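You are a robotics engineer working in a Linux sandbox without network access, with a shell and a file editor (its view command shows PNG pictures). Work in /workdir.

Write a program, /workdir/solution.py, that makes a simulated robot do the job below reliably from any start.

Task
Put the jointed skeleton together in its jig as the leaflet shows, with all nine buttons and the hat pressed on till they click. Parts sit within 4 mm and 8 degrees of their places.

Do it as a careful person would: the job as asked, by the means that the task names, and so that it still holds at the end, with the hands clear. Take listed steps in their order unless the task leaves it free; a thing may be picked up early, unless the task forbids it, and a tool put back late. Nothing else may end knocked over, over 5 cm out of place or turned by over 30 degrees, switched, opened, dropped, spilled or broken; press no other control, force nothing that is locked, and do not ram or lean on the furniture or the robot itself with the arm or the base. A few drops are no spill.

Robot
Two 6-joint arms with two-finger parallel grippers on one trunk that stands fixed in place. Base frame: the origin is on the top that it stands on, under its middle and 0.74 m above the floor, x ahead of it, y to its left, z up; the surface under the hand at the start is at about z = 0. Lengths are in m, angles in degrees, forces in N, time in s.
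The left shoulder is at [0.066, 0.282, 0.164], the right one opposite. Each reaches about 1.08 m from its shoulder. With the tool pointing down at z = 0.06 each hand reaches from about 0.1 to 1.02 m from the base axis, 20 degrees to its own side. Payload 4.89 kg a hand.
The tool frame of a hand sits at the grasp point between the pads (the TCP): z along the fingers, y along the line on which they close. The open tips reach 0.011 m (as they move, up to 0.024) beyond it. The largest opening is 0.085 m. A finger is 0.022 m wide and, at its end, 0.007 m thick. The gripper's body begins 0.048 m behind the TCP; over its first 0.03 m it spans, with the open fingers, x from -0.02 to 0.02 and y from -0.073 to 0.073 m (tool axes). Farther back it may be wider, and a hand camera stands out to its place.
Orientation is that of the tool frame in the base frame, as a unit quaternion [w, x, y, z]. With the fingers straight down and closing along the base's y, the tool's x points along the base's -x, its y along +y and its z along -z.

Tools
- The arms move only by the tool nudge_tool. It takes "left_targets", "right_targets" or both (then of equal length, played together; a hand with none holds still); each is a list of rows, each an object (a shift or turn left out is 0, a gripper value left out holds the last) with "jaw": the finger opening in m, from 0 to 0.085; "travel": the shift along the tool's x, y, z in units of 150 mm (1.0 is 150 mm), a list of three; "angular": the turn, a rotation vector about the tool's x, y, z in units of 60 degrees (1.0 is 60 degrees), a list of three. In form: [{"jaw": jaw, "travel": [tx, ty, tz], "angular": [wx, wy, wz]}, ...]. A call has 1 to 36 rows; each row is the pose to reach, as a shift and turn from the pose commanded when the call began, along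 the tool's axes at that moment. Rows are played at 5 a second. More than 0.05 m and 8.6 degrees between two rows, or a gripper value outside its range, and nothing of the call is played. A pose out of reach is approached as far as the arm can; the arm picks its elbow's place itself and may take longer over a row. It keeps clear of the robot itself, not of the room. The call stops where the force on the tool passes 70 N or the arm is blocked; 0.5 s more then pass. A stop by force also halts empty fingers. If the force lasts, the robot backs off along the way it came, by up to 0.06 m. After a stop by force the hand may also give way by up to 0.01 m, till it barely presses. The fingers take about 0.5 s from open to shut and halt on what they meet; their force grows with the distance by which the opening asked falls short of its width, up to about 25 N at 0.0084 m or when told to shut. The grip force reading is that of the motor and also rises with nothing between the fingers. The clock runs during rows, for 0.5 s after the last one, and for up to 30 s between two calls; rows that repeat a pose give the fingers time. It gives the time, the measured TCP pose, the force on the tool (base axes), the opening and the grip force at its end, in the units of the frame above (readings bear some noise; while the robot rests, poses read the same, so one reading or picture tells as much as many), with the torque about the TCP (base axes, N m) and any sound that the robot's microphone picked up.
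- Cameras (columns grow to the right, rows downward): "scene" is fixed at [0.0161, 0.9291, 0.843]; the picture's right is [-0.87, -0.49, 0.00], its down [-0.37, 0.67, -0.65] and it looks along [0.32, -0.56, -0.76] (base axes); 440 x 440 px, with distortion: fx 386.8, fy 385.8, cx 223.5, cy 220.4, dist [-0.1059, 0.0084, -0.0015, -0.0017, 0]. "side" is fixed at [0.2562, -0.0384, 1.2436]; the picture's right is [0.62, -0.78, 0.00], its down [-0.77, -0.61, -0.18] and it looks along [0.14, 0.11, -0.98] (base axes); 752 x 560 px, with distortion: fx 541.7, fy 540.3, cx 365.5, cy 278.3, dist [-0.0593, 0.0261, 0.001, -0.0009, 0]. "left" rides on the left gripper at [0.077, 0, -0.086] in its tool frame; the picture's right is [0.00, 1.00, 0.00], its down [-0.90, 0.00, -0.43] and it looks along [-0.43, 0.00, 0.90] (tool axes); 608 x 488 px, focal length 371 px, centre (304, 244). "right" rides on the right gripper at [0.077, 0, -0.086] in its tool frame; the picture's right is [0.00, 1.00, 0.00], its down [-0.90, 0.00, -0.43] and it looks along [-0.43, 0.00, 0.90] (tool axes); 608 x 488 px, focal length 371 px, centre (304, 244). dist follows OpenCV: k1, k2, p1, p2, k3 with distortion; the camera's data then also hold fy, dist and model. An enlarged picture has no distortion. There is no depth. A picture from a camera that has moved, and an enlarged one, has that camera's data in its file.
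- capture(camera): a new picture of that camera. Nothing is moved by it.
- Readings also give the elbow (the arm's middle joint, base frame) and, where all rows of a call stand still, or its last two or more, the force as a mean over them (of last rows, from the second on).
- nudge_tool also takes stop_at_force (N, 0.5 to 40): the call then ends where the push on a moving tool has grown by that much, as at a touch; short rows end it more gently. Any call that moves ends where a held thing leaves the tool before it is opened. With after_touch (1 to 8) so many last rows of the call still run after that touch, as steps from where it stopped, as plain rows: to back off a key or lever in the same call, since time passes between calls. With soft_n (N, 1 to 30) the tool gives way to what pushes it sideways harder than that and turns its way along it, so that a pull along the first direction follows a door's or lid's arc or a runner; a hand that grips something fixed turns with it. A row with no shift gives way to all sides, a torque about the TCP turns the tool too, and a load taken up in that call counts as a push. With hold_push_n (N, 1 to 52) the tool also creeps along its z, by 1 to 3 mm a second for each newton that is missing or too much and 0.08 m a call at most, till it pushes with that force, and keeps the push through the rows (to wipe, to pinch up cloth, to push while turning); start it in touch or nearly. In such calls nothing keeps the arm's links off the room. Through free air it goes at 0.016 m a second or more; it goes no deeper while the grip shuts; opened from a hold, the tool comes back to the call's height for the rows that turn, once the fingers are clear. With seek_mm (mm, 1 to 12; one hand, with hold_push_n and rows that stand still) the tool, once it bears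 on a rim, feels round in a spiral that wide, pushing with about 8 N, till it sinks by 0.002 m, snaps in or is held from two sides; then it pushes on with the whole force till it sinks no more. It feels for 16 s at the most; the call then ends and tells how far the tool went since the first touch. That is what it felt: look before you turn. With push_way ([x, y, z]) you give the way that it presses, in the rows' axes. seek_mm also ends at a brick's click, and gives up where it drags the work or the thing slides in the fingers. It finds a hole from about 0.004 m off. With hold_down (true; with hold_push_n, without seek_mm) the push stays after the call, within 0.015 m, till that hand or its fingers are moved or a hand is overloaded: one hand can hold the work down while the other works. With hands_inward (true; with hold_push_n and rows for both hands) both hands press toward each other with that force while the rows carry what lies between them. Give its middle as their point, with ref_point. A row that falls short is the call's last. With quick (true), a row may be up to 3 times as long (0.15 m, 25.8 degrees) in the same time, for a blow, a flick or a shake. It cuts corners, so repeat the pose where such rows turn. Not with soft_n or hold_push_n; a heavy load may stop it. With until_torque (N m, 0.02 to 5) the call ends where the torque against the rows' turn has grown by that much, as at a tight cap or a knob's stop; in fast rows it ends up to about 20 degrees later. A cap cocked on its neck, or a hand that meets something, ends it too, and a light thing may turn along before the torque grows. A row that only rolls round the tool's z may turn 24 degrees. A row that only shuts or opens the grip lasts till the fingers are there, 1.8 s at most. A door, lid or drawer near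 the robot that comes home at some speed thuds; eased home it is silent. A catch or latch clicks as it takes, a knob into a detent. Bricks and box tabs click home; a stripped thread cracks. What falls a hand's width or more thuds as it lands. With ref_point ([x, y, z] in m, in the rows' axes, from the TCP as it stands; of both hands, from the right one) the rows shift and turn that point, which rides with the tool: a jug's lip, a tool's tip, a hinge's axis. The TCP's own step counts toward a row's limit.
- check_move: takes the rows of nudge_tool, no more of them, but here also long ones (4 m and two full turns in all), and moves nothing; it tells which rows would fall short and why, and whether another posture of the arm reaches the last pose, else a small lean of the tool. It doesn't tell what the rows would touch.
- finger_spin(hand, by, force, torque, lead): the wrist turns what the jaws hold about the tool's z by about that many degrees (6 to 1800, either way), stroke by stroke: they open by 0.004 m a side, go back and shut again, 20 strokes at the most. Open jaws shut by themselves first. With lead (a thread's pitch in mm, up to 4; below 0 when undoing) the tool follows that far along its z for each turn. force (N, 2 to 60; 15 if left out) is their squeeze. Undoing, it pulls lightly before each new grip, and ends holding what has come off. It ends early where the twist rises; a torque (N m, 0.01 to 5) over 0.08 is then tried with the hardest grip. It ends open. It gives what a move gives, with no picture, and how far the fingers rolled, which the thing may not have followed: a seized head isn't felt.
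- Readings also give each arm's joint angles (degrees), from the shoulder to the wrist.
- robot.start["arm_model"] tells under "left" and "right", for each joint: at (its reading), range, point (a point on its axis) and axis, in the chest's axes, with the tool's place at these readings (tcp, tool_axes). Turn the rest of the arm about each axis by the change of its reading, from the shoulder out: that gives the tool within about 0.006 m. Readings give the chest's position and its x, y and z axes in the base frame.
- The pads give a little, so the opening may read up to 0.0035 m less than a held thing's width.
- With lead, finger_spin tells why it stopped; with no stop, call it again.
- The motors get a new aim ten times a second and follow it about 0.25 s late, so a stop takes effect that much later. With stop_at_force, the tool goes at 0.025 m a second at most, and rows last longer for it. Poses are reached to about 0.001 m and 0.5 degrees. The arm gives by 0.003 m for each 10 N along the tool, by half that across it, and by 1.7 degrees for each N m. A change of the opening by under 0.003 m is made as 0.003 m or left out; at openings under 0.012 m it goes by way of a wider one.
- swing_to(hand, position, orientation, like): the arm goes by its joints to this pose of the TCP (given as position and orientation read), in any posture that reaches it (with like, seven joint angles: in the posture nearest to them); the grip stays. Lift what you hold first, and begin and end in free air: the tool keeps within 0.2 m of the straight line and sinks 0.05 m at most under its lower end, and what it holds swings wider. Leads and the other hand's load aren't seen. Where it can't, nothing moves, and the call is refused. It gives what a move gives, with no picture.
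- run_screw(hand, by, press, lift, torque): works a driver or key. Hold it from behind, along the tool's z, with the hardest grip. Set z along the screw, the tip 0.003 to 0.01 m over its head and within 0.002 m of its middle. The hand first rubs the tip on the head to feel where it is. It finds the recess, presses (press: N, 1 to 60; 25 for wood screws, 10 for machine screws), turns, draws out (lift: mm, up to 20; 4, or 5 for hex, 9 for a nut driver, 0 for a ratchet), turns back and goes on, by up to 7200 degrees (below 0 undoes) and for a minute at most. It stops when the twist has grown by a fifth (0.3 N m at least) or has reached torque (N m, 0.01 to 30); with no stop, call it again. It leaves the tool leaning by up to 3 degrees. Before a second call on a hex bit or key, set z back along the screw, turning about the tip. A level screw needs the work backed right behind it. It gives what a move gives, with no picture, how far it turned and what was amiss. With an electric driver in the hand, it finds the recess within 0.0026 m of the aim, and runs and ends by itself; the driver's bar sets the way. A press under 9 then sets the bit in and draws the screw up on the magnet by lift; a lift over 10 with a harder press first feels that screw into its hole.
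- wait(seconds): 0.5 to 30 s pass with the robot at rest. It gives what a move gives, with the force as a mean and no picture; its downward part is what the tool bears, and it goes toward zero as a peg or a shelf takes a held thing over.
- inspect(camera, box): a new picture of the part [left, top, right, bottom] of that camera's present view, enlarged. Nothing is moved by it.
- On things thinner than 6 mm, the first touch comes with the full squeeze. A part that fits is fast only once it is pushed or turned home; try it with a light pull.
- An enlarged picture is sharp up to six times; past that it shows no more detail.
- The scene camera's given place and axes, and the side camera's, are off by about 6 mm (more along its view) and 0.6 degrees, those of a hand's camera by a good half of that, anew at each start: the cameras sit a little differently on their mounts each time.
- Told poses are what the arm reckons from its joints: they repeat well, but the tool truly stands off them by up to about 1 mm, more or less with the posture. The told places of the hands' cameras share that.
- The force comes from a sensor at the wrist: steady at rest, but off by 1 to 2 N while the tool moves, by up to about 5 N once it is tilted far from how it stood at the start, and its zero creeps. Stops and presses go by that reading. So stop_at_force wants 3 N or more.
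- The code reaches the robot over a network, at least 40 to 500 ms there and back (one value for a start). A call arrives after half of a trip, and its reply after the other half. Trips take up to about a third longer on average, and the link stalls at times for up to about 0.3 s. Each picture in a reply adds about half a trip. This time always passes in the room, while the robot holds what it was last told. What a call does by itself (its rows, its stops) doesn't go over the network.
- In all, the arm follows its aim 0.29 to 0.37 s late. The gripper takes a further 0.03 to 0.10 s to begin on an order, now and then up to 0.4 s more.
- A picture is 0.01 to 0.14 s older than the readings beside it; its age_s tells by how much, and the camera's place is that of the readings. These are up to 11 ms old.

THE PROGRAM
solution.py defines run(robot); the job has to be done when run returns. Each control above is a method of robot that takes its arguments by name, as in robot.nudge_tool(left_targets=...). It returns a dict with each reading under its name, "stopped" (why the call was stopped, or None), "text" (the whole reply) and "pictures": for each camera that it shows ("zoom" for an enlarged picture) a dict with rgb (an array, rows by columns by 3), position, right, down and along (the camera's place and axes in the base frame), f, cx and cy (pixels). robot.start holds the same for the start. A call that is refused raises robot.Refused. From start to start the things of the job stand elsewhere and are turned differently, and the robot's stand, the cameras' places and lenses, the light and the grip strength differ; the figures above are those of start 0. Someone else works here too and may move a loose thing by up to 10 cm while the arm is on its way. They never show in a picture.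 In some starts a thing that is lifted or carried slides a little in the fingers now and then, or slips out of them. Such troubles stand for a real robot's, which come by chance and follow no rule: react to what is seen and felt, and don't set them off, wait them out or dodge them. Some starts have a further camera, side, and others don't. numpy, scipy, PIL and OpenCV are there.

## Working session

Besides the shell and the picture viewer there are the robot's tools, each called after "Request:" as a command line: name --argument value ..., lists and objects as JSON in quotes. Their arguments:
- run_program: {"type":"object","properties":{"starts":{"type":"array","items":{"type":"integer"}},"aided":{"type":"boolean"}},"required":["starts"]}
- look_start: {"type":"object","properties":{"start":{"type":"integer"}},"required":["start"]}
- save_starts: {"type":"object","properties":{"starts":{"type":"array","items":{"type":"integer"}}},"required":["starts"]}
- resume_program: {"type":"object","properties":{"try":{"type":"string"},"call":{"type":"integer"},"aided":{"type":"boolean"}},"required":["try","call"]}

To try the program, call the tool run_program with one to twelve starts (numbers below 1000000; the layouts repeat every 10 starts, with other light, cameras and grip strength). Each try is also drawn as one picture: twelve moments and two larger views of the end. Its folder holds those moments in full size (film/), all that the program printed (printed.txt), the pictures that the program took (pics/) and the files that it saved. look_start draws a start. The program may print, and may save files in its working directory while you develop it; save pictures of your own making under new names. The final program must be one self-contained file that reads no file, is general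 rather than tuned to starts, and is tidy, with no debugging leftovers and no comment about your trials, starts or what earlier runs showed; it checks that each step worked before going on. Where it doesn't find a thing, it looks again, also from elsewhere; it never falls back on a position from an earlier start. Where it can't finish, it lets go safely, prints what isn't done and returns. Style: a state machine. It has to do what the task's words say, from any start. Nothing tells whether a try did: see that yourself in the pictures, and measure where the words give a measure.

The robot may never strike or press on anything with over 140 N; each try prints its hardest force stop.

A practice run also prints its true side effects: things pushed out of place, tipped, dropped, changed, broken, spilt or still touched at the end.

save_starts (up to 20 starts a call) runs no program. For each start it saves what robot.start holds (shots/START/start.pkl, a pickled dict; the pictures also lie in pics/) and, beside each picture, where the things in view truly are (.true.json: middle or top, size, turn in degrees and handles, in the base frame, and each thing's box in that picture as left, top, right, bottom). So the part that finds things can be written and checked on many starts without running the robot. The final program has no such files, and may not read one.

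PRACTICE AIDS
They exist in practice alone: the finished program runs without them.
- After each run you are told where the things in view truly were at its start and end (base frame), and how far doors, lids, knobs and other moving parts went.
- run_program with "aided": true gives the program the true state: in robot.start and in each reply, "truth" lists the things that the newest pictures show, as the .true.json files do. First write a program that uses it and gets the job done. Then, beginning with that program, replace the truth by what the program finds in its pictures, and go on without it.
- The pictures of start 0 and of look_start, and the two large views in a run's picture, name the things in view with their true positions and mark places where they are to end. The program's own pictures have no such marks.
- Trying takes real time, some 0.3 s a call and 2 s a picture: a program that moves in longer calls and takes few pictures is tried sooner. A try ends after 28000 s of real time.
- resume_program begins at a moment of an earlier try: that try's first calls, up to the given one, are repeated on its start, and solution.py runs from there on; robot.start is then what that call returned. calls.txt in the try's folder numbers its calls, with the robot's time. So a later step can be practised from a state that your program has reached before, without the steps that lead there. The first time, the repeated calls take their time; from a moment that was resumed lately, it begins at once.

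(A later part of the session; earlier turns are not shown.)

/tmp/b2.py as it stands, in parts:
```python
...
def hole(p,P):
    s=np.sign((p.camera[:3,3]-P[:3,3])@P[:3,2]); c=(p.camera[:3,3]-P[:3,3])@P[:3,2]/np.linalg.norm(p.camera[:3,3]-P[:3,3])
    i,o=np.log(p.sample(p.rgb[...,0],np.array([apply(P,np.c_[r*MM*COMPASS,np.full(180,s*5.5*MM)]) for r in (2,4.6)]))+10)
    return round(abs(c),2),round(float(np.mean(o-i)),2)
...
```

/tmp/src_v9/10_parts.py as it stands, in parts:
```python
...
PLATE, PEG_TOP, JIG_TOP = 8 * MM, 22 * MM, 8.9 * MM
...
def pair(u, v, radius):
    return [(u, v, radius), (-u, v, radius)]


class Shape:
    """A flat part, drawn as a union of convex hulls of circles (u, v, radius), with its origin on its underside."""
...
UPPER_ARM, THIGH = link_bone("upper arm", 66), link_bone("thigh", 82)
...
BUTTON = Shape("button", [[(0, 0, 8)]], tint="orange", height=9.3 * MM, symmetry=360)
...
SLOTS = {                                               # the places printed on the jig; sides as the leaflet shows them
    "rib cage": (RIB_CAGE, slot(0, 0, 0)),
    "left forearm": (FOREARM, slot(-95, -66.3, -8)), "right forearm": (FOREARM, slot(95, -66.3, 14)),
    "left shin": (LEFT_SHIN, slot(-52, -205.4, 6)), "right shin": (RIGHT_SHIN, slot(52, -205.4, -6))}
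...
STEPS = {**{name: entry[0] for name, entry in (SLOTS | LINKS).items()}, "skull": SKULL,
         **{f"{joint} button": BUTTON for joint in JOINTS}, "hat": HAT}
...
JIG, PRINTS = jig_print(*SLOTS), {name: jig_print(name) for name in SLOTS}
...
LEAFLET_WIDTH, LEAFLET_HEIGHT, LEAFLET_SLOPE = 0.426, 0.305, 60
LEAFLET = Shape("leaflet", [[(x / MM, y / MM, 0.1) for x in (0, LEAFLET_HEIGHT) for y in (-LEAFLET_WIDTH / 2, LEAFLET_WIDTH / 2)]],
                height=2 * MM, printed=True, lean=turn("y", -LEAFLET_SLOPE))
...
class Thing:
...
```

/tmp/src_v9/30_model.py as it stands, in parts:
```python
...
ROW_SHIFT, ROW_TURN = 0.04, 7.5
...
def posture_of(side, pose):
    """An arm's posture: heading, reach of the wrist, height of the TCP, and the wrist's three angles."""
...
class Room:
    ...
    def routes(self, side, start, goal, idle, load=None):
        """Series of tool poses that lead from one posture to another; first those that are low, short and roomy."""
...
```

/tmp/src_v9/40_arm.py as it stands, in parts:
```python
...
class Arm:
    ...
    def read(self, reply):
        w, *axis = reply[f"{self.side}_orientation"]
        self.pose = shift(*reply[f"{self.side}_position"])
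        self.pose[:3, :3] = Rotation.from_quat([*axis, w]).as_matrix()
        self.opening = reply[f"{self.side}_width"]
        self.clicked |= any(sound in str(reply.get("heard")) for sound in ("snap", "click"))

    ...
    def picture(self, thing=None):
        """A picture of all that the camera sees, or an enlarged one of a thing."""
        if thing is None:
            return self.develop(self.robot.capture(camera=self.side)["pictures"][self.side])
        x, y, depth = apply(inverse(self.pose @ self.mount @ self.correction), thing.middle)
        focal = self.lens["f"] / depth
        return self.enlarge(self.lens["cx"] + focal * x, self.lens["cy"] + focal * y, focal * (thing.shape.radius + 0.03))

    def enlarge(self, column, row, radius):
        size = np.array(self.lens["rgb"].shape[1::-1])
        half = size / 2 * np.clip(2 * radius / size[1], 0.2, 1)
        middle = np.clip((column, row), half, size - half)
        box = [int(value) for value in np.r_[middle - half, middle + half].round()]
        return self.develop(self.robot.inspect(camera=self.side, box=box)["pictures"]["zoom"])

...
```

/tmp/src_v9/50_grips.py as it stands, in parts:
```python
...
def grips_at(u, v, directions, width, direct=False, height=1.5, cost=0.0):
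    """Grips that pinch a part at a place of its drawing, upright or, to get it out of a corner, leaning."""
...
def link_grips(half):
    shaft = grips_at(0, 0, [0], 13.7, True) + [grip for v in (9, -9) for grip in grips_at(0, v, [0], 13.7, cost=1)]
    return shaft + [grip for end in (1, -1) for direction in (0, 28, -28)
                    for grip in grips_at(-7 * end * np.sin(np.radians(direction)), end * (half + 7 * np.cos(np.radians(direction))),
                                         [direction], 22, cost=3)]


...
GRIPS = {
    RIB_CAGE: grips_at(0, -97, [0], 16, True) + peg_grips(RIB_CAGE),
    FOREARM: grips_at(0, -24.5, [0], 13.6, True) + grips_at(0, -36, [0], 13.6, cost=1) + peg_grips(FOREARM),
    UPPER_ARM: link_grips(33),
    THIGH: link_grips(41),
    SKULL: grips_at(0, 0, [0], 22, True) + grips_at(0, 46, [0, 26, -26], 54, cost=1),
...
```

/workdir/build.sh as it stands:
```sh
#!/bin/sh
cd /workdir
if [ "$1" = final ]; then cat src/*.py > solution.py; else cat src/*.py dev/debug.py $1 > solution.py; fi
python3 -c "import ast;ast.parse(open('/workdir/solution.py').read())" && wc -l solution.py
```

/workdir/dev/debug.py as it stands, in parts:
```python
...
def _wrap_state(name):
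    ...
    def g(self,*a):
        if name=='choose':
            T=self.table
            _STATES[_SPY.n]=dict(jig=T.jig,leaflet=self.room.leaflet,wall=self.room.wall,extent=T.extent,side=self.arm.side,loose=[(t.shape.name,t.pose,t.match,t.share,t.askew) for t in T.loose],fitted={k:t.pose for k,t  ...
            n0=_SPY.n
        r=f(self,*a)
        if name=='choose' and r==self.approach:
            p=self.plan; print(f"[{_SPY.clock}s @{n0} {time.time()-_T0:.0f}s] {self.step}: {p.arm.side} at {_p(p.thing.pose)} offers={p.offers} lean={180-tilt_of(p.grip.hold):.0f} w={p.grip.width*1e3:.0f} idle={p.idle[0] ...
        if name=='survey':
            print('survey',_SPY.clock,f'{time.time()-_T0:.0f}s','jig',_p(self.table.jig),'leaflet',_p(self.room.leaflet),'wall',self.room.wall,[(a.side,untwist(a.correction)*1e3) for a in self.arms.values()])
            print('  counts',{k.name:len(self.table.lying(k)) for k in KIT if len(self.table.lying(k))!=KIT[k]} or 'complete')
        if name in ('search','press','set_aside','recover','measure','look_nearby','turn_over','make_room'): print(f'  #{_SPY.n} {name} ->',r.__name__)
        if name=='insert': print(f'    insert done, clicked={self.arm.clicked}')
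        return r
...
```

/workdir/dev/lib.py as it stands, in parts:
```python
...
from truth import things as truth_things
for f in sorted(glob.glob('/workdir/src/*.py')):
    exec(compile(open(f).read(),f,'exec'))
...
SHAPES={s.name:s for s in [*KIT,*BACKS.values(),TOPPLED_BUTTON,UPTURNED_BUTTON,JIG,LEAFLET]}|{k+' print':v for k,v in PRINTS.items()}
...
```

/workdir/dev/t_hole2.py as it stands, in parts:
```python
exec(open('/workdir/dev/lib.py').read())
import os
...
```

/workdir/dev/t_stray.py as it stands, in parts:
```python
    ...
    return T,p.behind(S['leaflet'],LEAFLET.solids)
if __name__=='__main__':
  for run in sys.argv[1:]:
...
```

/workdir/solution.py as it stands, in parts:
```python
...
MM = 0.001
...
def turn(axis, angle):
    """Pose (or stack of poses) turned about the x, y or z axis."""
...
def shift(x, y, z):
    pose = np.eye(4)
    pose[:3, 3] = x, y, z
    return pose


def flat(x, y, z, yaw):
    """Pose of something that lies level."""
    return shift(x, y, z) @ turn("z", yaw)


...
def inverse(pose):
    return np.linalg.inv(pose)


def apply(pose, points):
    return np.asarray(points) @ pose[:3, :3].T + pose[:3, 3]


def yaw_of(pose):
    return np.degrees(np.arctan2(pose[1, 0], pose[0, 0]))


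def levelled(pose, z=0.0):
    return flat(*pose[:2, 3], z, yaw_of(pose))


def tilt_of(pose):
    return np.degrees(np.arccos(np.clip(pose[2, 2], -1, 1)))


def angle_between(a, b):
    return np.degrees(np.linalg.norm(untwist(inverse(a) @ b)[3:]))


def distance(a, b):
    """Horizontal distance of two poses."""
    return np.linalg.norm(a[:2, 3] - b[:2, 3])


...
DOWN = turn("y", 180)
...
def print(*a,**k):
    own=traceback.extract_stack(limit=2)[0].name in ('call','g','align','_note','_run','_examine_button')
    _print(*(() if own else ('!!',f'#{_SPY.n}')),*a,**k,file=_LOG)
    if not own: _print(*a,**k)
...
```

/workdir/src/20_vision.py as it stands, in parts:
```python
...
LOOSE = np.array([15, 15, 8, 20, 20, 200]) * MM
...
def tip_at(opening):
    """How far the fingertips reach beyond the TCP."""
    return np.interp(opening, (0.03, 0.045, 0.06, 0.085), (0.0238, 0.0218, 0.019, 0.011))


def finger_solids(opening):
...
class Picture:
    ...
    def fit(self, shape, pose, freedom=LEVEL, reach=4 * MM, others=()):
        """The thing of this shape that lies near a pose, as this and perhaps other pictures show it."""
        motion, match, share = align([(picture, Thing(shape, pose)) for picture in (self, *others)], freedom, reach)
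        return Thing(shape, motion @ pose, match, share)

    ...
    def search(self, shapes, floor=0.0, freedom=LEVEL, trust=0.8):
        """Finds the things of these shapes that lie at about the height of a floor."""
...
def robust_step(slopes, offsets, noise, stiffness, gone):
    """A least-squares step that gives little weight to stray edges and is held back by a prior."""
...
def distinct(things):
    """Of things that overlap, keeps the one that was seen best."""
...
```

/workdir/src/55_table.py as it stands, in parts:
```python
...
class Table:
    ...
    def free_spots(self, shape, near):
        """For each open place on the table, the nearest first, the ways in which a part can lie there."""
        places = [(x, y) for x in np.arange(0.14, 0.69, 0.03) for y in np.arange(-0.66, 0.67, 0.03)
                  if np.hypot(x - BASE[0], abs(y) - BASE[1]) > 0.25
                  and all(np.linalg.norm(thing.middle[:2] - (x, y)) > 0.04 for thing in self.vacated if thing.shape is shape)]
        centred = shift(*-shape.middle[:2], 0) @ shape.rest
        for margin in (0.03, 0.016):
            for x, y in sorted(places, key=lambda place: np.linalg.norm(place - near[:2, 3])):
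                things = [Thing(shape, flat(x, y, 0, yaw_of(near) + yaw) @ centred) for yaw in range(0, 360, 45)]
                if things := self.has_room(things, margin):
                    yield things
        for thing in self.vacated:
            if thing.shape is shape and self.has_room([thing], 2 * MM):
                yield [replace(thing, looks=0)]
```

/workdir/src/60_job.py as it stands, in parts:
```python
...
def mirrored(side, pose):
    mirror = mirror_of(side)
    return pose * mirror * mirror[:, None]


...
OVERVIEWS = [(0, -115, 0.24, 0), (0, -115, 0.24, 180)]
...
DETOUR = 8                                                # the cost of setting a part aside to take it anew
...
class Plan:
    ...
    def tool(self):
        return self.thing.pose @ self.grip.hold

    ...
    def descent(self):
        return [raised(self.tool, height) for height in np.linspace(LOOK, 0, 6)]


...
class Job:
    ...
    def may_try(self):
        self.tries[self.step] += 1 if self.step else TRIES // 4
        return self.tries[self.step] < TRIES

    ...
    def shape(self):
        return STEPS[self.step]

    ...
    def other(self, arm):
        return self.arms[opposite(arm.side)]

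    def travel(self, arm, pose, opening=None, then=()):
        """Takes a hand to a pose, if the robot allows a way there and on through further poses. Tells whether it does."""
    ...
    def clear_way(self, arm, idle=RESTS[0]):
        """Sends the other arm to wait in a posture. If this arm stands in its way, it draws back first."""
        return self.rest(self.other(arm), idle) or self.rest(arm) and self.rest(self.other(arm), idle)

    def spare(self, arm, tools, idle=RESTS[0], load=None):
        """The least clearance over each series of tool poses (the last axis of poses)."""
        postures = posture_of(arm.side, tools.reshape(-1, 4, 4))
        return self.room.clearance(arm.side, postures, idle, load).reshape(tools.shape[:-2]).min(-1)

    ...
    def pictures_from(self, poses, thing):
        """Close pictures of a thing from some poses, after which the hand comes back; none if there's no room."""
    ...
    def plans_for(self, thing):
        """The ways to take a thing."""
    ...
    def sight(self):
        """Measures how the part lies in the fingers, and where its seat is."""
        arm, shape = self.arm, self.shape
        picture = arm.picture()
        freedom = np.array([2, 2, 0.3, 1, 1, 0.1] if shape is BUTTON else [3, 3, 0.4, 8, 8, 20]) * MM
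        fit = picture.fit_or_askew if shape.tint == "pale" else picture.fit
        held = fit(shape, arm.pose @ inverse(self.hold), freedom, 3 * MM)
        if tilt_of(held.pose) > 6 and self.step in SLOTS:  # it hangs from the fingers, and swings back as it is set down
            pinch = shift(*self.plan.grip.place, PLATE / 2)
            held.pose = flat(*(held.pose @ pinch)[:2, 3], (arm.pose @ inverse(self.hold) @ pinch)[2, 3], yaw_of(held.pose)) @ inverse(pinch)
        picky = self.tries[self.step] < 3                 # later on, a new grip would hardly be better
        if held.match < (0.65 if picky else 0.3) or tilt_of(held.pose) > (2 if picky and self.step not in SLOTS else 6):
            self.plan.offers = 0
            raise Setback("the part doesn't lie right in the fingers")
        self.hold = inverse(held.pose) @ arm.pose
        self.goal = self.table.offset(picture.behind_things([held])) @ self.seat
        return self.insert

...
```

```bash
cd /workdir && awk 'length>120{print FILENAME":"FNR":"length": "$0}' src/*.py | cut -c5-
```

```text
10_parts.py:21:121:         self.turned = None                                # if that's the wrong way up, the pose from which it tips right
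10_parts.py:90:124:      pair(37, -21, 6) + pair(34.6, -57.4, 6) + pair(16, -71, 13), pair(28, -127, 11) + pair(23, -116, 6) + [(0, -132, 10)]],
10_parts.py:110:121: BACKS = {bone: back_of(bone) for bone in (FOREARM, LEFT_SHIN, RIGHT_SHIN)}      # the narrow ones can roll over in a fall
10_parts.py:127:125:          for shape, upper, lower in ((UPPER_ARM, "shoulder", "elbow"), (THIGH, "hip", "knee")) for side in ("left", "right")}
10_parts.py:133:130:     hulls = [np.c_[apply(SLOTS[name][1], hull * (1, 1, 0))[:, :2], hull[:, 2]] for name in names for hull in SLOTS[name][0].hulls]
10_parts.py:146:131: LEAFLET = Shape("leaflet", [[(x / MM, y / MM, 0.1) for x in (0, LEAFLET_HEIGHT) for y in (-LEAFLET_WIDTH / 2, LEAFLET_WIDTH / 2)]],
20_vision.py:21:128:     link = [(0.016, inner + 0.001, tip - 0.036), (0.012, inner + 0.031, tip - 0.042), (0.02, 0.006, -0.06), (0.01, 0.07, -0.07)]
20_vision.py:97:122:         offset = (best + 1 - count + np.clip((after - before) / (4 * peak - 2 * before - 2 * after + 1e-6), -1, 1)) * step
20_vision.py:124:123:         """Tells the underside of a button from its top. However the light falls, hardly any blue comes out of the hole."""
20_vision.py:173:126:             slope *= cv2.erode(in_view[crop], np.ones((3, 3)))[..., None] / (np.linalg.norm(slope, axis=2, keepdims=True) + 4)
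20_vision.py:189:123:         scores.append(sum(cv2.filter2D(slope[..., i], -1, kernel[..., i], borderType=cv2.BORDER_CONSTANT) for i in (0, 1)))
20_vision.py:243:124:     pose = min((flat(*middle, yaw) @ turn("x", tilt) for tilt in range(0, 91, 10) for yaw in range(0, 360, 10)), key=misfit)
20_vision.py:251:129:         near = [other for other in kept if np.linalg.norm(other.middle - thing.middle) < other.shape.radius + thing.shape.radius]
20_vision.py:270:132:             slopes.append(np.c_[-sights, -np.cross(local, sights), planes, np.cross(points - middle, planes), np.ones(len(points))])
20_vision.py:272:128:         step = robust_step(np.concatenate(slopes), np.concatenate(offsets), 3 * MM if round_ < 2 else 0.4 * MM, stiffness, gone)
30_model.py:110:123:         x, y, z = np.moveaxis(apply(shift(-0.46, 0, 0) if self.leaflet is None else inverse(self.leaflet), centres), -1, 0)
30_model.py:150:127:             costs.append(len(postures) + 8 * (tight ** 2).sum() + 30 * postures[:, 2].max() if spare.min() > least else np.inf)
30_model.py:164:124:     turns = Rotation.from_matrix(tool[1:, :3, :3] @ tool[:-1, :3, :3].transpose(0, 2, 1)).magnitude() / np.radians(ROW_TURN)
40_arm.py:121:122:         return self.enlarge(self.lens["cx"] + focal * x, self.lens["cy"] + focal * y, focal * (thing.shape.radius + 0.03))
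50_grips.py:6:127: FINGER = MM * np.array([(0, 7), (5, 12), (10, 13), (15, 13.5), (20, 14), (27, 15)])      # from the tip up, and how thick there
50_grips.py:37:125:                 hold = flat(u * MM, v * MM, height * MM + corner - abs(pinch) * corner / 0.011, yaw) @ turn("y", lean) @ DOWN
50_grips.py:57:132:                     for grip in grips_at(-7 * end * np.sin(np.radians(direction)), end * (half + 7 * np.cos(np.radians(direction))),
50_grips.py:61:124: RIGHTING = Grip(flat(0, 0, 6.5 * MM, -90) @ turn("y", -30) @ DOWN @ shift(0, 0, -tip_at(16 * MM)), (0, 0), 16 * MM, True, 0)
50_grips.py:75:135: GRIPS.update({back: [replace(grip, direct=grip.hold[1, 2] < -0.6 and grip.hold[2, 0] < 0) for grip in GRIPS[bone] if grip.width > 0.01]
55_table.py:45:126:         for known, trust in passes + [(apart, 0.8)] * (apart != alike):               # on the rib cage it shows by its shadow
55_table.py:63:128:         things = [*self.fitted.values(), *(Thing(shape, self.jig) for name, shape in PRINTS.items() if name not in self.fitted)]
55_table.py:133:126:                   and all(np.linalg.norm(thing.middle[:2] - (x, y)) > 0.04 for thing in self.vacated if thing.shape is shape)]
60_job.py:76:127:                 state = self.finish if not self.may_try() else self.make_room if isinstance(setback, Cramped) else self.recover
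60_job.py:111:122:         """Takes a hand to a pose, if the robot allows a way there and on through further poses. Tells whether it does."""
60_job.py:112:125:         for poses in self.room.routes(arm.side, arm.posture, posture_of(arm.side, pose), self.other(arm).posture, self.load):
60_job.py:196:142:         return self.pictures_from([self.arm.aim @ shift(0, 0.05, 0)], thing) or self.pictures_from([self.arm.aim @ shift(0, -0.05, 0)], thing)
60_job.py:213:133:                 fits = [picture.fit(thing.shape, shift(0, 0, rise) @ thing.pose, ASKEW, 6 * MM, others) for rise in (0, -0.01, 0.01)]
60_job.py:245:122:         return Thing(BUTTON, flat(x, y, z - 6 * MM, yaw), askew=True) if z > 9 * MM else Thing(BUTTON, flat(x, y, 0, yaw))
60_job.py:255:123:         costs = np.interp(self.table.crowding(thing, grips) / MM, (-12, -1, 3), (80, 8, 0)) + [grip.cost for grip in grips]
60_job.py:256:124:         costs += [3 * (apply(inverse(hold), thing.shape.middle)[0] < -0.025) for hold in holds]      # hidden by the fingers
60_job.py:265:123:                 effort += [2 * (plan.arm is arm and plan.grip is grip) + (plan.grip.place == grip.place) for grip in grips]
60_job.py:274:138:                 plans += [Plan(thing, arm, grips[i], idle, OFFERS * (onward[i] < DETOUR), total[i]) for i in np.flatnonzero(total < best)]
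60_job.py:305:128:                     self.room.leaflet = next((thing.pose for thing in distinct(picture.search([LEAFLET], freedom=LOOSE))), None)
60_job.py:334:127:             if self.clear_way(plan.arm, plan.idle) and self.travel(plan.arm, plan.descent[0], plan.grip.opening, plan.descent):
60_job.py:353:130:             poses = [self.over_jig(*place) for place in OVERVIEWS] + [mirrored(arm.side, pose) for pose in SURVEY + SECOND_SURVEY]
60_job.py:383:121:         as_planned = (seen.shape, seen.askew) == (noted.shape, noted.askew) and angle_between(seen.pose, noted.pose) < 25
60_job.py:436:123:                 if costs[best] == np.inf or roomy and not any(plan.cost < DETOUR for plan in self.plans_for(things[best])):
60_job.py:473:121:         if tilt_of(held.pose) > 6 and self.step in SLOTS:  # it hangs from the fingers, and swings back as it is set down
60_job.py:475:140:             held.pose = flat(*(held.pose @ pinch)[:2, 3], (arm.pose @ inverse(self.hold) @ pinch)[2, 3], yaw_of(held.pose)) @ inverse(pinch)
60_job.py:519:134:         there = free.match > (0.74 if shape.tint == "pale" else 0.6) and distance(pose, self.seat) < 3 * MM and tilt_of(free.pose) < 3
60_job.py:535:130:         """Gets the hand clear after a setback. A part that is still held is offered again or laid down, a lost one looked for."""
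```

```bash
cd /workdir && cat > /tmp/fp.py <<'EOF'
exec(open('/workdir/dev/lib.py').read())
import hashlib
h=hashlib.md5()
for s in sorted(SHAPES): h.update(np.round(SHAPES[s].rim,9).tobytes()); [h.update(np.round(x,9).tobytes()) for x in SHAPES[s].solids]
for k in sorted(GRIPS,key=lambda s:s.name):
    for g in GRIPS[k]: h.update((np.round(g.hold,9)+0).tobytes()); h.update(repr((np.round(g.place,9).tolist(),round(g.width,9),bool(g.direct),round(g.cost,9))).encode())
h.update(repr(list(STEPS)).encode()); [h.update(np.round(x,9).tobytes()) for x in finger_solids(0.03)]
print(h.hexdigest())
EOF
python3 /tmp/fp.py; python3 - <<'EOF'
def sub(f,a,b):
    f='src/'+f; s=open(f).read(); assert s.count(a)==1,(a,s.count(a)); open(f,'w').write(s.replace(a,b))
P='10_parts.py'
sub(P,"# if that's the wrong way up, the pose from which it tips right","# if that's the wrong way up, a pose from which it tips right")
sub(P,"pair(16, -71, 13), pair(28, -127, 11)","pair(16, -71, 13),\n     pair(28, -127, 11)")
sub(P,"RIGHT_SHIN)}      # the narrow ones","RIGHT_SHIN)}     # the narrow ones")
sub(P,'''(THIGH, "hip", "knee")) for side in ("left", "right")}''','''(THIGH, "hip", "knee"))
         for side in ("left", "right")}''')
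sub(P,"hull[:, 2]] for name in names for hull","hull[:, 2]]\n             for name in names for hull")
sub(P,'''LEAFLET = Shape("leaflet", [[(x / MM, y / MM, 0.1) for x in (0, LEAFLET_HEIGHT) for y in (-LEAFLET_WIDTH / 2, LEAFLET_WIDTH / 2)]],
                height=2 * MM, printed=True, lean=turn("y", -LEAFLET_SLOPE))''','''LEAFLET = Shape(
    "leaflet",
    [[(x / MM, y / MM, 0.1) for x in (0, LEAFLET_HEIGHT) for y in (-LEAFLET_WIDTH / 2, LEAFLET_WIDTH / 2)]],
    height=2 * MM, printed=True, lean=turn("y", -LEAFLET_SLOPE))''')
V='20_vision.py'
sub(V,"tip - 0.042), (0.02, 0.006","tip - 0.042),\n            (0.02, 0.006")
sub(V,"""        offset = (best + 1 - count + np.clip((after - before) / (4 * peak - 2 * before - 2 * after + 1e-6), -1, 1)) * step
""","""        between = np.clip((after - before) / (4 * peak - 2 * before - 2 * after + 1e-6), -1, 1)
        offset = (best + 1 - count + between) * step
""")
sub(V,"However the light falls, hardly any blue comes out of the hole.","In any light, hardly any blue comes out of the hole.")
sub(V,"""            slope *= cv2.erode(in_view[crop], np.ones((3, 3)))[..., None] / (np.linalg.norm(slope, axis=2, keepdims=True) + 4)
""","""            slope /= np.linalg.norm(slope, axis=2, keepdims=True) + 4
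            slope *= cv2.erode(in_view[crop], np.ones((3, 3)))[..., None]
""")
sub(V,"borderType=cv2.BORDER_CONSTANT) for i in (0, 1)))","borderType=cv2.BORDER_CONSTANT)\n                          for i in (0, 1)))")
sub(V,"""    pose = min((flat(*middle, yaw) @ turn("x", tilt) for tilt in range(0, 91, 10) for yaw in range(0, 360, 10)), key=misfit)
""","""    poses = [flat(*middle, yaw) @ turn("x", tilt) for tilt in range(0, 91, 10) for yaw in range(0, 360, 10)]
    pose = min(poses, key=misfit)
""")
sub(V,"near = [other for other in kept if np.linalg.norm","near = [other for other in kept\n                if np.linalg.norm")
sub(V,"np.cross(points - middle, planes), np.ones(len(points))])\n            offsets","np.cross(points - middle, planes),\n                                np.ones(len(points))])\n            offsets")
sub(V,"""        step = robust_step(np.concatenate(slopes), np.concatenate(offsets), 3 * MM if round_ < 2 else 0.4 * MM, stiffness, gone)
""","""        noise = 3 * MM if round_ < 2 else 0.4 * MM
        step = robust_step(np.concatenate(slopes), np.concatenate(offsets), noise, stiffness, gone)
""")
M='30_model.py'
sub(M,"""        x, y, z = np.moveaxis(apply(shift(-0.46, 0, 0) if self.leaflet is None else inverse(self.leaflet), centres), -1, 0)
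""","""        leaflet = shift(0.46, 0, 0) if self.leaflet is None else self.leaflet      # until it is seen, keep well short
        x, y, z = np.moveaxis(apply(inverse(leaflet), centres), -1, 0)
""")
sub(M,"""            costs.append(len(postures) + 8 * (tight ** 2).sum() + 30 * postures[:, 2].max() if spare.min() > least else np.inf)
""","""            cost = len(postures) + 8 * (tight ** 2).sum() + 30 * postures[:, 2].max()
            costs.append(cost if spare.min() > least else np.inf)
""")
sub(M,"""    turns = Rotation.from_matrix(tool[1:, :3, :3] @ tool[:-1, :3, :3].transpose(0, 2, 1)).magnitude() / np.radians(ROW_TURN)
""","""    turns = Rotation.from_matrix(tool[1:, :3, :3] @ tool[:-1, :3, :3].transpose(0, 2, 1)).magnitude()
    turns /= np.radians(ROW_TURN)
""")
sub('40_arm.py',"""        return self.enlarge(self.lens["cx"] + focal * x, self.lens["cy"] + focal * y, focal * (thing.shape.radius + 0.03))
""","""        column, row = self.lens["cx"] + focal * x, self.lens["cy"] + focal * y
        return self.enlarge(column, row, focal * (thing.shape.radius + 0.03))
""")
G='50_grips.py'
sub(G,"(27, 15)])      # from the tip up, and how thick there","(27, 15)])      # height over the tip, thickness")
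sub(G,"""                hold = flat(u * MM, v * MM, height * MM + corner - abs(pinch) * corner / 0.011, yaw) @ turn("y", lean) @ DOWN
                hold = hold @ shift(-pinch, 0, -tip_at(width * MM))
""","""                hold = flat(u * MM, v * MM, height * MM + corner - abs(pinch) * corner / 0.011, yaw)
                hold = hold @ turn("y", lean) @ DOWN @ shift(-pinch, 0, -tip_at(width * MM))
""")
sub(G,"""    shaft = grips_at(0, 0, [0], 13.7, True) + [grip for v in (9, -9) for grip in grips_at(0, v, [0], 13.7, cost=1)]
    return shaft + [grip for end in (1, -1) for direction in (0, 28, -28)
                    for grip in grips_at(-7 * end * np.sin(np.radians(direction)), end * (half + 7 * np.cos(np.radians(direction))),
                                         [direction], 22, cost=3)]
""","""    grips = grips_at(0, 0, [0], 13.7, True) + grips_at(0, 9, [0], 13.7, cost=1) + grips_at(0, -9, [0], 13.7, cost=1)
    for end in (1, -1):
        for direction in (0, 28, -28):
            u, v, _ = end * apply(flat(0, half, 0, direction), (0, 7, 0))
            grips += grips_at(u, v, [direction], 22, cost=3)
    return grips
""")
sub(G,"""shift(0, 0, -tip_at(16 * MM)), (0, 0), 16 * MM, True, 0)""","""shift(0, 0, -tip_at(16 * MM)),
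                place=(0, 0), width=16 * MM, direct=True, cost=0)""")
sub(G,"""grip.hold[2, 0] < 0) for grip in GRIPS[bone] if grip.width > 0.01]""","""grip.hold[2, 0] < 0)
                     for grip in GRIPS[bone] if grip.width > 0.01]""")
T='55_table.py'
sub(T,"(apart != alike):               # on the rib cage","(apart != alike):       # on the rib cage")
sub(T,"""        things = [*self.fitted.values(), *(Thing(shape, self.jig) for name, shape in PRINTS.items() if name not in self.fitted)]
""","""        prints = [Thing(shape, self.jig) for name, shape in PRINTS.items() if name not in self.fitted]
        things = [*self.fitted.values(), *prints]
""")
sub(T,"""        places = [(x, y) for x""","""        tried = [thing for thing in self.vacated if thing.shape is shape]
        places = [(x, y) for x""")
sub(T,"for thing in self.vacated if thing.shape is shape)]","for thing in tried)]")
sub(T,"""        for thing in self.vacated:
            if thing.shape is shape and self.has_room""","""        for thing in tried:
            if self.has_room""")
J='60_job.py'
sub(J,"""                state = self.finish if not self.may_try() else self.make_room if isinstance(setback, Cramped) else self.recover
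""","""                remedy = self.make_room if isinstance(setback, Cramped) else self.recover
                state = remedy if self.may_try() else self.finish
""")
sub(J,"""if the robot allows a way there and on through further poses. Tells whether it does.\"\"\"
        for poses in self.room.routes(arm.side, arm.posture, posture_of(arm.side, pose), self.other(arm).posture, self.load):
""","""if the robot allows a way there and on through further poses. Tells if it does.\"\"\"
        goal, idle = posture_of(arm.side, pose), self.other(arm).posture
        for poses in self.room.routes(arm.side, arm.posture, goal, idle, self.load):
""")
sub(J,"""        return self.pictures_from([self.arm.aim @ shift(0, 0.05, 0)], thing) or self.pictures_from([self.arm.aim @ shift(0, -0.05, 0)], thing)
""","""        one_side, other_side = (self.arm.aim @ shift(0, way, 0) for way in (0.05, -0.05))
        return self.pictures_from([one_side], thing) or self.pictures_from([other_side], thing)
""")
sub(J,"ASKEW, 6 * MM, others) for rise in","ASKEW, 6 * MM, others)\n                        for rise in")
sub(J,"""        return Thing(BUTTON, flat(x, y, z - 6 * MM, yaw), askew=True) if z > 9 * MM else Thing(BUTTON, flat(x, y, 0, yaw))
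""","""        perched = bool(z > 9 * MM)
        return Thing(BUTTON, flat(x, y, z - 6 * MM if perched else 0, yaw), askew=perched)
""")
sub(J,"""(80, 8, 0)) + [grip.cost for grip in grips]
        costs += [3 * (apply(inverse(hold), thing.shape.middle)[0] < -0.025) for hold in holds]      # hidden by the fingers
""","""(80, 8, 0))
        hidden = [apply(inverse(hold), thing.shape.middle)[0] < -0.025 for hold in holds]      # by the fingers
        costs += [grip.cost + 3 * unseen for grip, unseen in zip(grips, hidden)]
""")
sub(J,"(plan.grip.place == grip.place) for grip in grips]","(plan.grip.place == grip.place)\n                           for grip in grips]")
sub(J,"total[i]) for i in np.flatnonzero","total[i])\n                          for i in np.flatnonzero")
sub(J,"""                    self.room.leaflet = next((thing.pose for thing in distinct(picture.search([LEAFLET], freedom=LOOSE))), None)
""","""                    found = distinct(picture.search([LEAFLET], freedom=LOOSE))
                    self.room.leaflet = found[0].pose if found else None
""")
sub(J,"""            if self.clear_way(plan.arm, plan.idle) and self.travel(plan.arm, plan.descent[0], plan.grip.opening, plan.descent):
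                self.plan, self.arm = plan, plan.arm
""","""            arm, descent = plan.arm, plan.descent
            if self.clear_way(arm, plan.idle) and self.travel(arm, descent[0], plan.grip.opening, descent):
                self.plan, self.arm = plan, arm
""")
sub(J,"""for place in OVERVIEWS] + [mirrored(""","""for place in OVERVIEWS]
            poses += [mirrored(""")
sub(J,"""(noted.shape, noted.askew) and angle_between(seen.pose, noted.pose) < 25
""","""(noted.shape, noted.askew)
        as_planned &= angle_between(seen.pose, noted.pose) < 25
""")
sub(J,"""                if costs[best] == np.inf or roomy and not any(plan.cost < DETOUR for plan in self.plans_for(things[best])):
                    continue
""","""                if costs[best] == np.inf or roomy and all(plan.cost >= DETOUR for plan in self.plans_for(things[best])):
                    continue
""")
sub(J,"""        held = fit(shape, arm.pose @ inverse(self.hold), freedom, 3 * MM)
        if tilt_of(held.pose) > 6 and self.step in SLOTS:  # it hangs from the fingers, and swings back as it is set down
            pinch = shift(*self.plan.grip.place, PLATE / 2)
            held.pose = flat(*(held.pose @ pinch)[:2, 3], (arm.pose @ inverse(self.hold) @ pinch)[2, 3], yaw_of(held.pose)) @ inverse(pinch)
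""","""        expected = arm.pose @ inverse(self.hold)
        held = fit(shape, expected, freedom, 3 * MM)
        if tilt_of(held.pose) > 6 and self.step in SLOTS:  # it hangs from the fingers, and swings back when set down
            pinch = shift(*self.plan.grip.place, PLATE / 2)
            held.pose = levelled(held.pose @ pinch, (expected @ pinch)[2, 3]) @ inverse(pinch)
""")
sub(J,"""else 0.6) and distance(pose, self.seat) < 3 * MM and tilt_of(free.pose) < 3
""","""else 0.6)
        there = there and distance(pose, self.seat) < 3 * MM and tilt_of(free.pose) < 3
""")
sub(J,"Gets the hand clear after a setback. A part that is still held is offered again or laid down, a lost one looked for.","Gets the hand clear after a setback. A part still held is offered again or laid down, a lost one sought.")
EOF
python3 /tmp/fp.py; awk 'length>120{print FILENAME":"FNR":"length": "$0}' src/*.py; ./build.sh final; python3 -m pyflakes solution.py 2>&1 | head
```

```text
dc810a89e1d520ff9d40e3cad2072fad
e06507c7a6fec000aca333e40bb8a649
src/50_grips.py:6:121: FINGER = MM * np.array([(0, 7), (5, 12), (10, 13), (15, 13.5), (20, 14), (27, 15)])      # height over the tip, thickness
1678 solution.py
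python3.13: No module named pyflakes
```

```bash
cd /workdir && sed -i 's/(27, 15)\])      # height over the tip, thickness/(27, 15)])     # height over the tip, thickness/' src/50_grips.py && cat > /tmp/cmp.py <<'EOF'
import glob,numpy as np
def load(d):
    ns={'__name__':'__main__'}
    for f in sorted(glob.glob(d+'/*.py')): exec(compile(open(f).read(),f,'exec'),ns)
    return ns
a,b=load('/tmp/src_v9'),load('/workdir/src')
ga={k.name:v for k,v in a['GRIPS'].items()}; gb={k.name:v for k,v in b['GRIPS'].items()}
for k in ga:
    assert len(ga[k])==len(gb[k])
    print(k,max(max(np.abs(x.hold-y.hold).max(),np.abs(np.subtract(x.place,y.place)).max(),abs(x.cost-y.cost),abs(x.width-y.width),x.direct!=y.direct) for x,y in zip(ga[k],gb[k])),end='; ')
for n in ('JIG','LEAFLET','RIB_CAGE'): print(np.abs(a[n].rim-b[n].rim).max())
EOF
python3 /tmp/cmp.py; ./build.sh
```

```text
rib cage 0.0; forearm 0.0; upper arm 0.0; thigh 0.0; skull 0.0; hat 0.0; button 0.0; toppled button 0.0; upturned button 0.0; left shin 0.0; right shin 0.0; back of the forearm 0.0; back of the left shin 0.0; back of the right shin 0.0; 0.0
0.0
0.0
1761 solution.py
```

```bash
cd /workdir && ./build.sh final && cp -r src /tmp/src_v10 && cp solution.py /tmp/solution_v10.py && grep -c "DEBUG\|PRACTICE" solution.py
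```

```text
1678 solution.py
0
```

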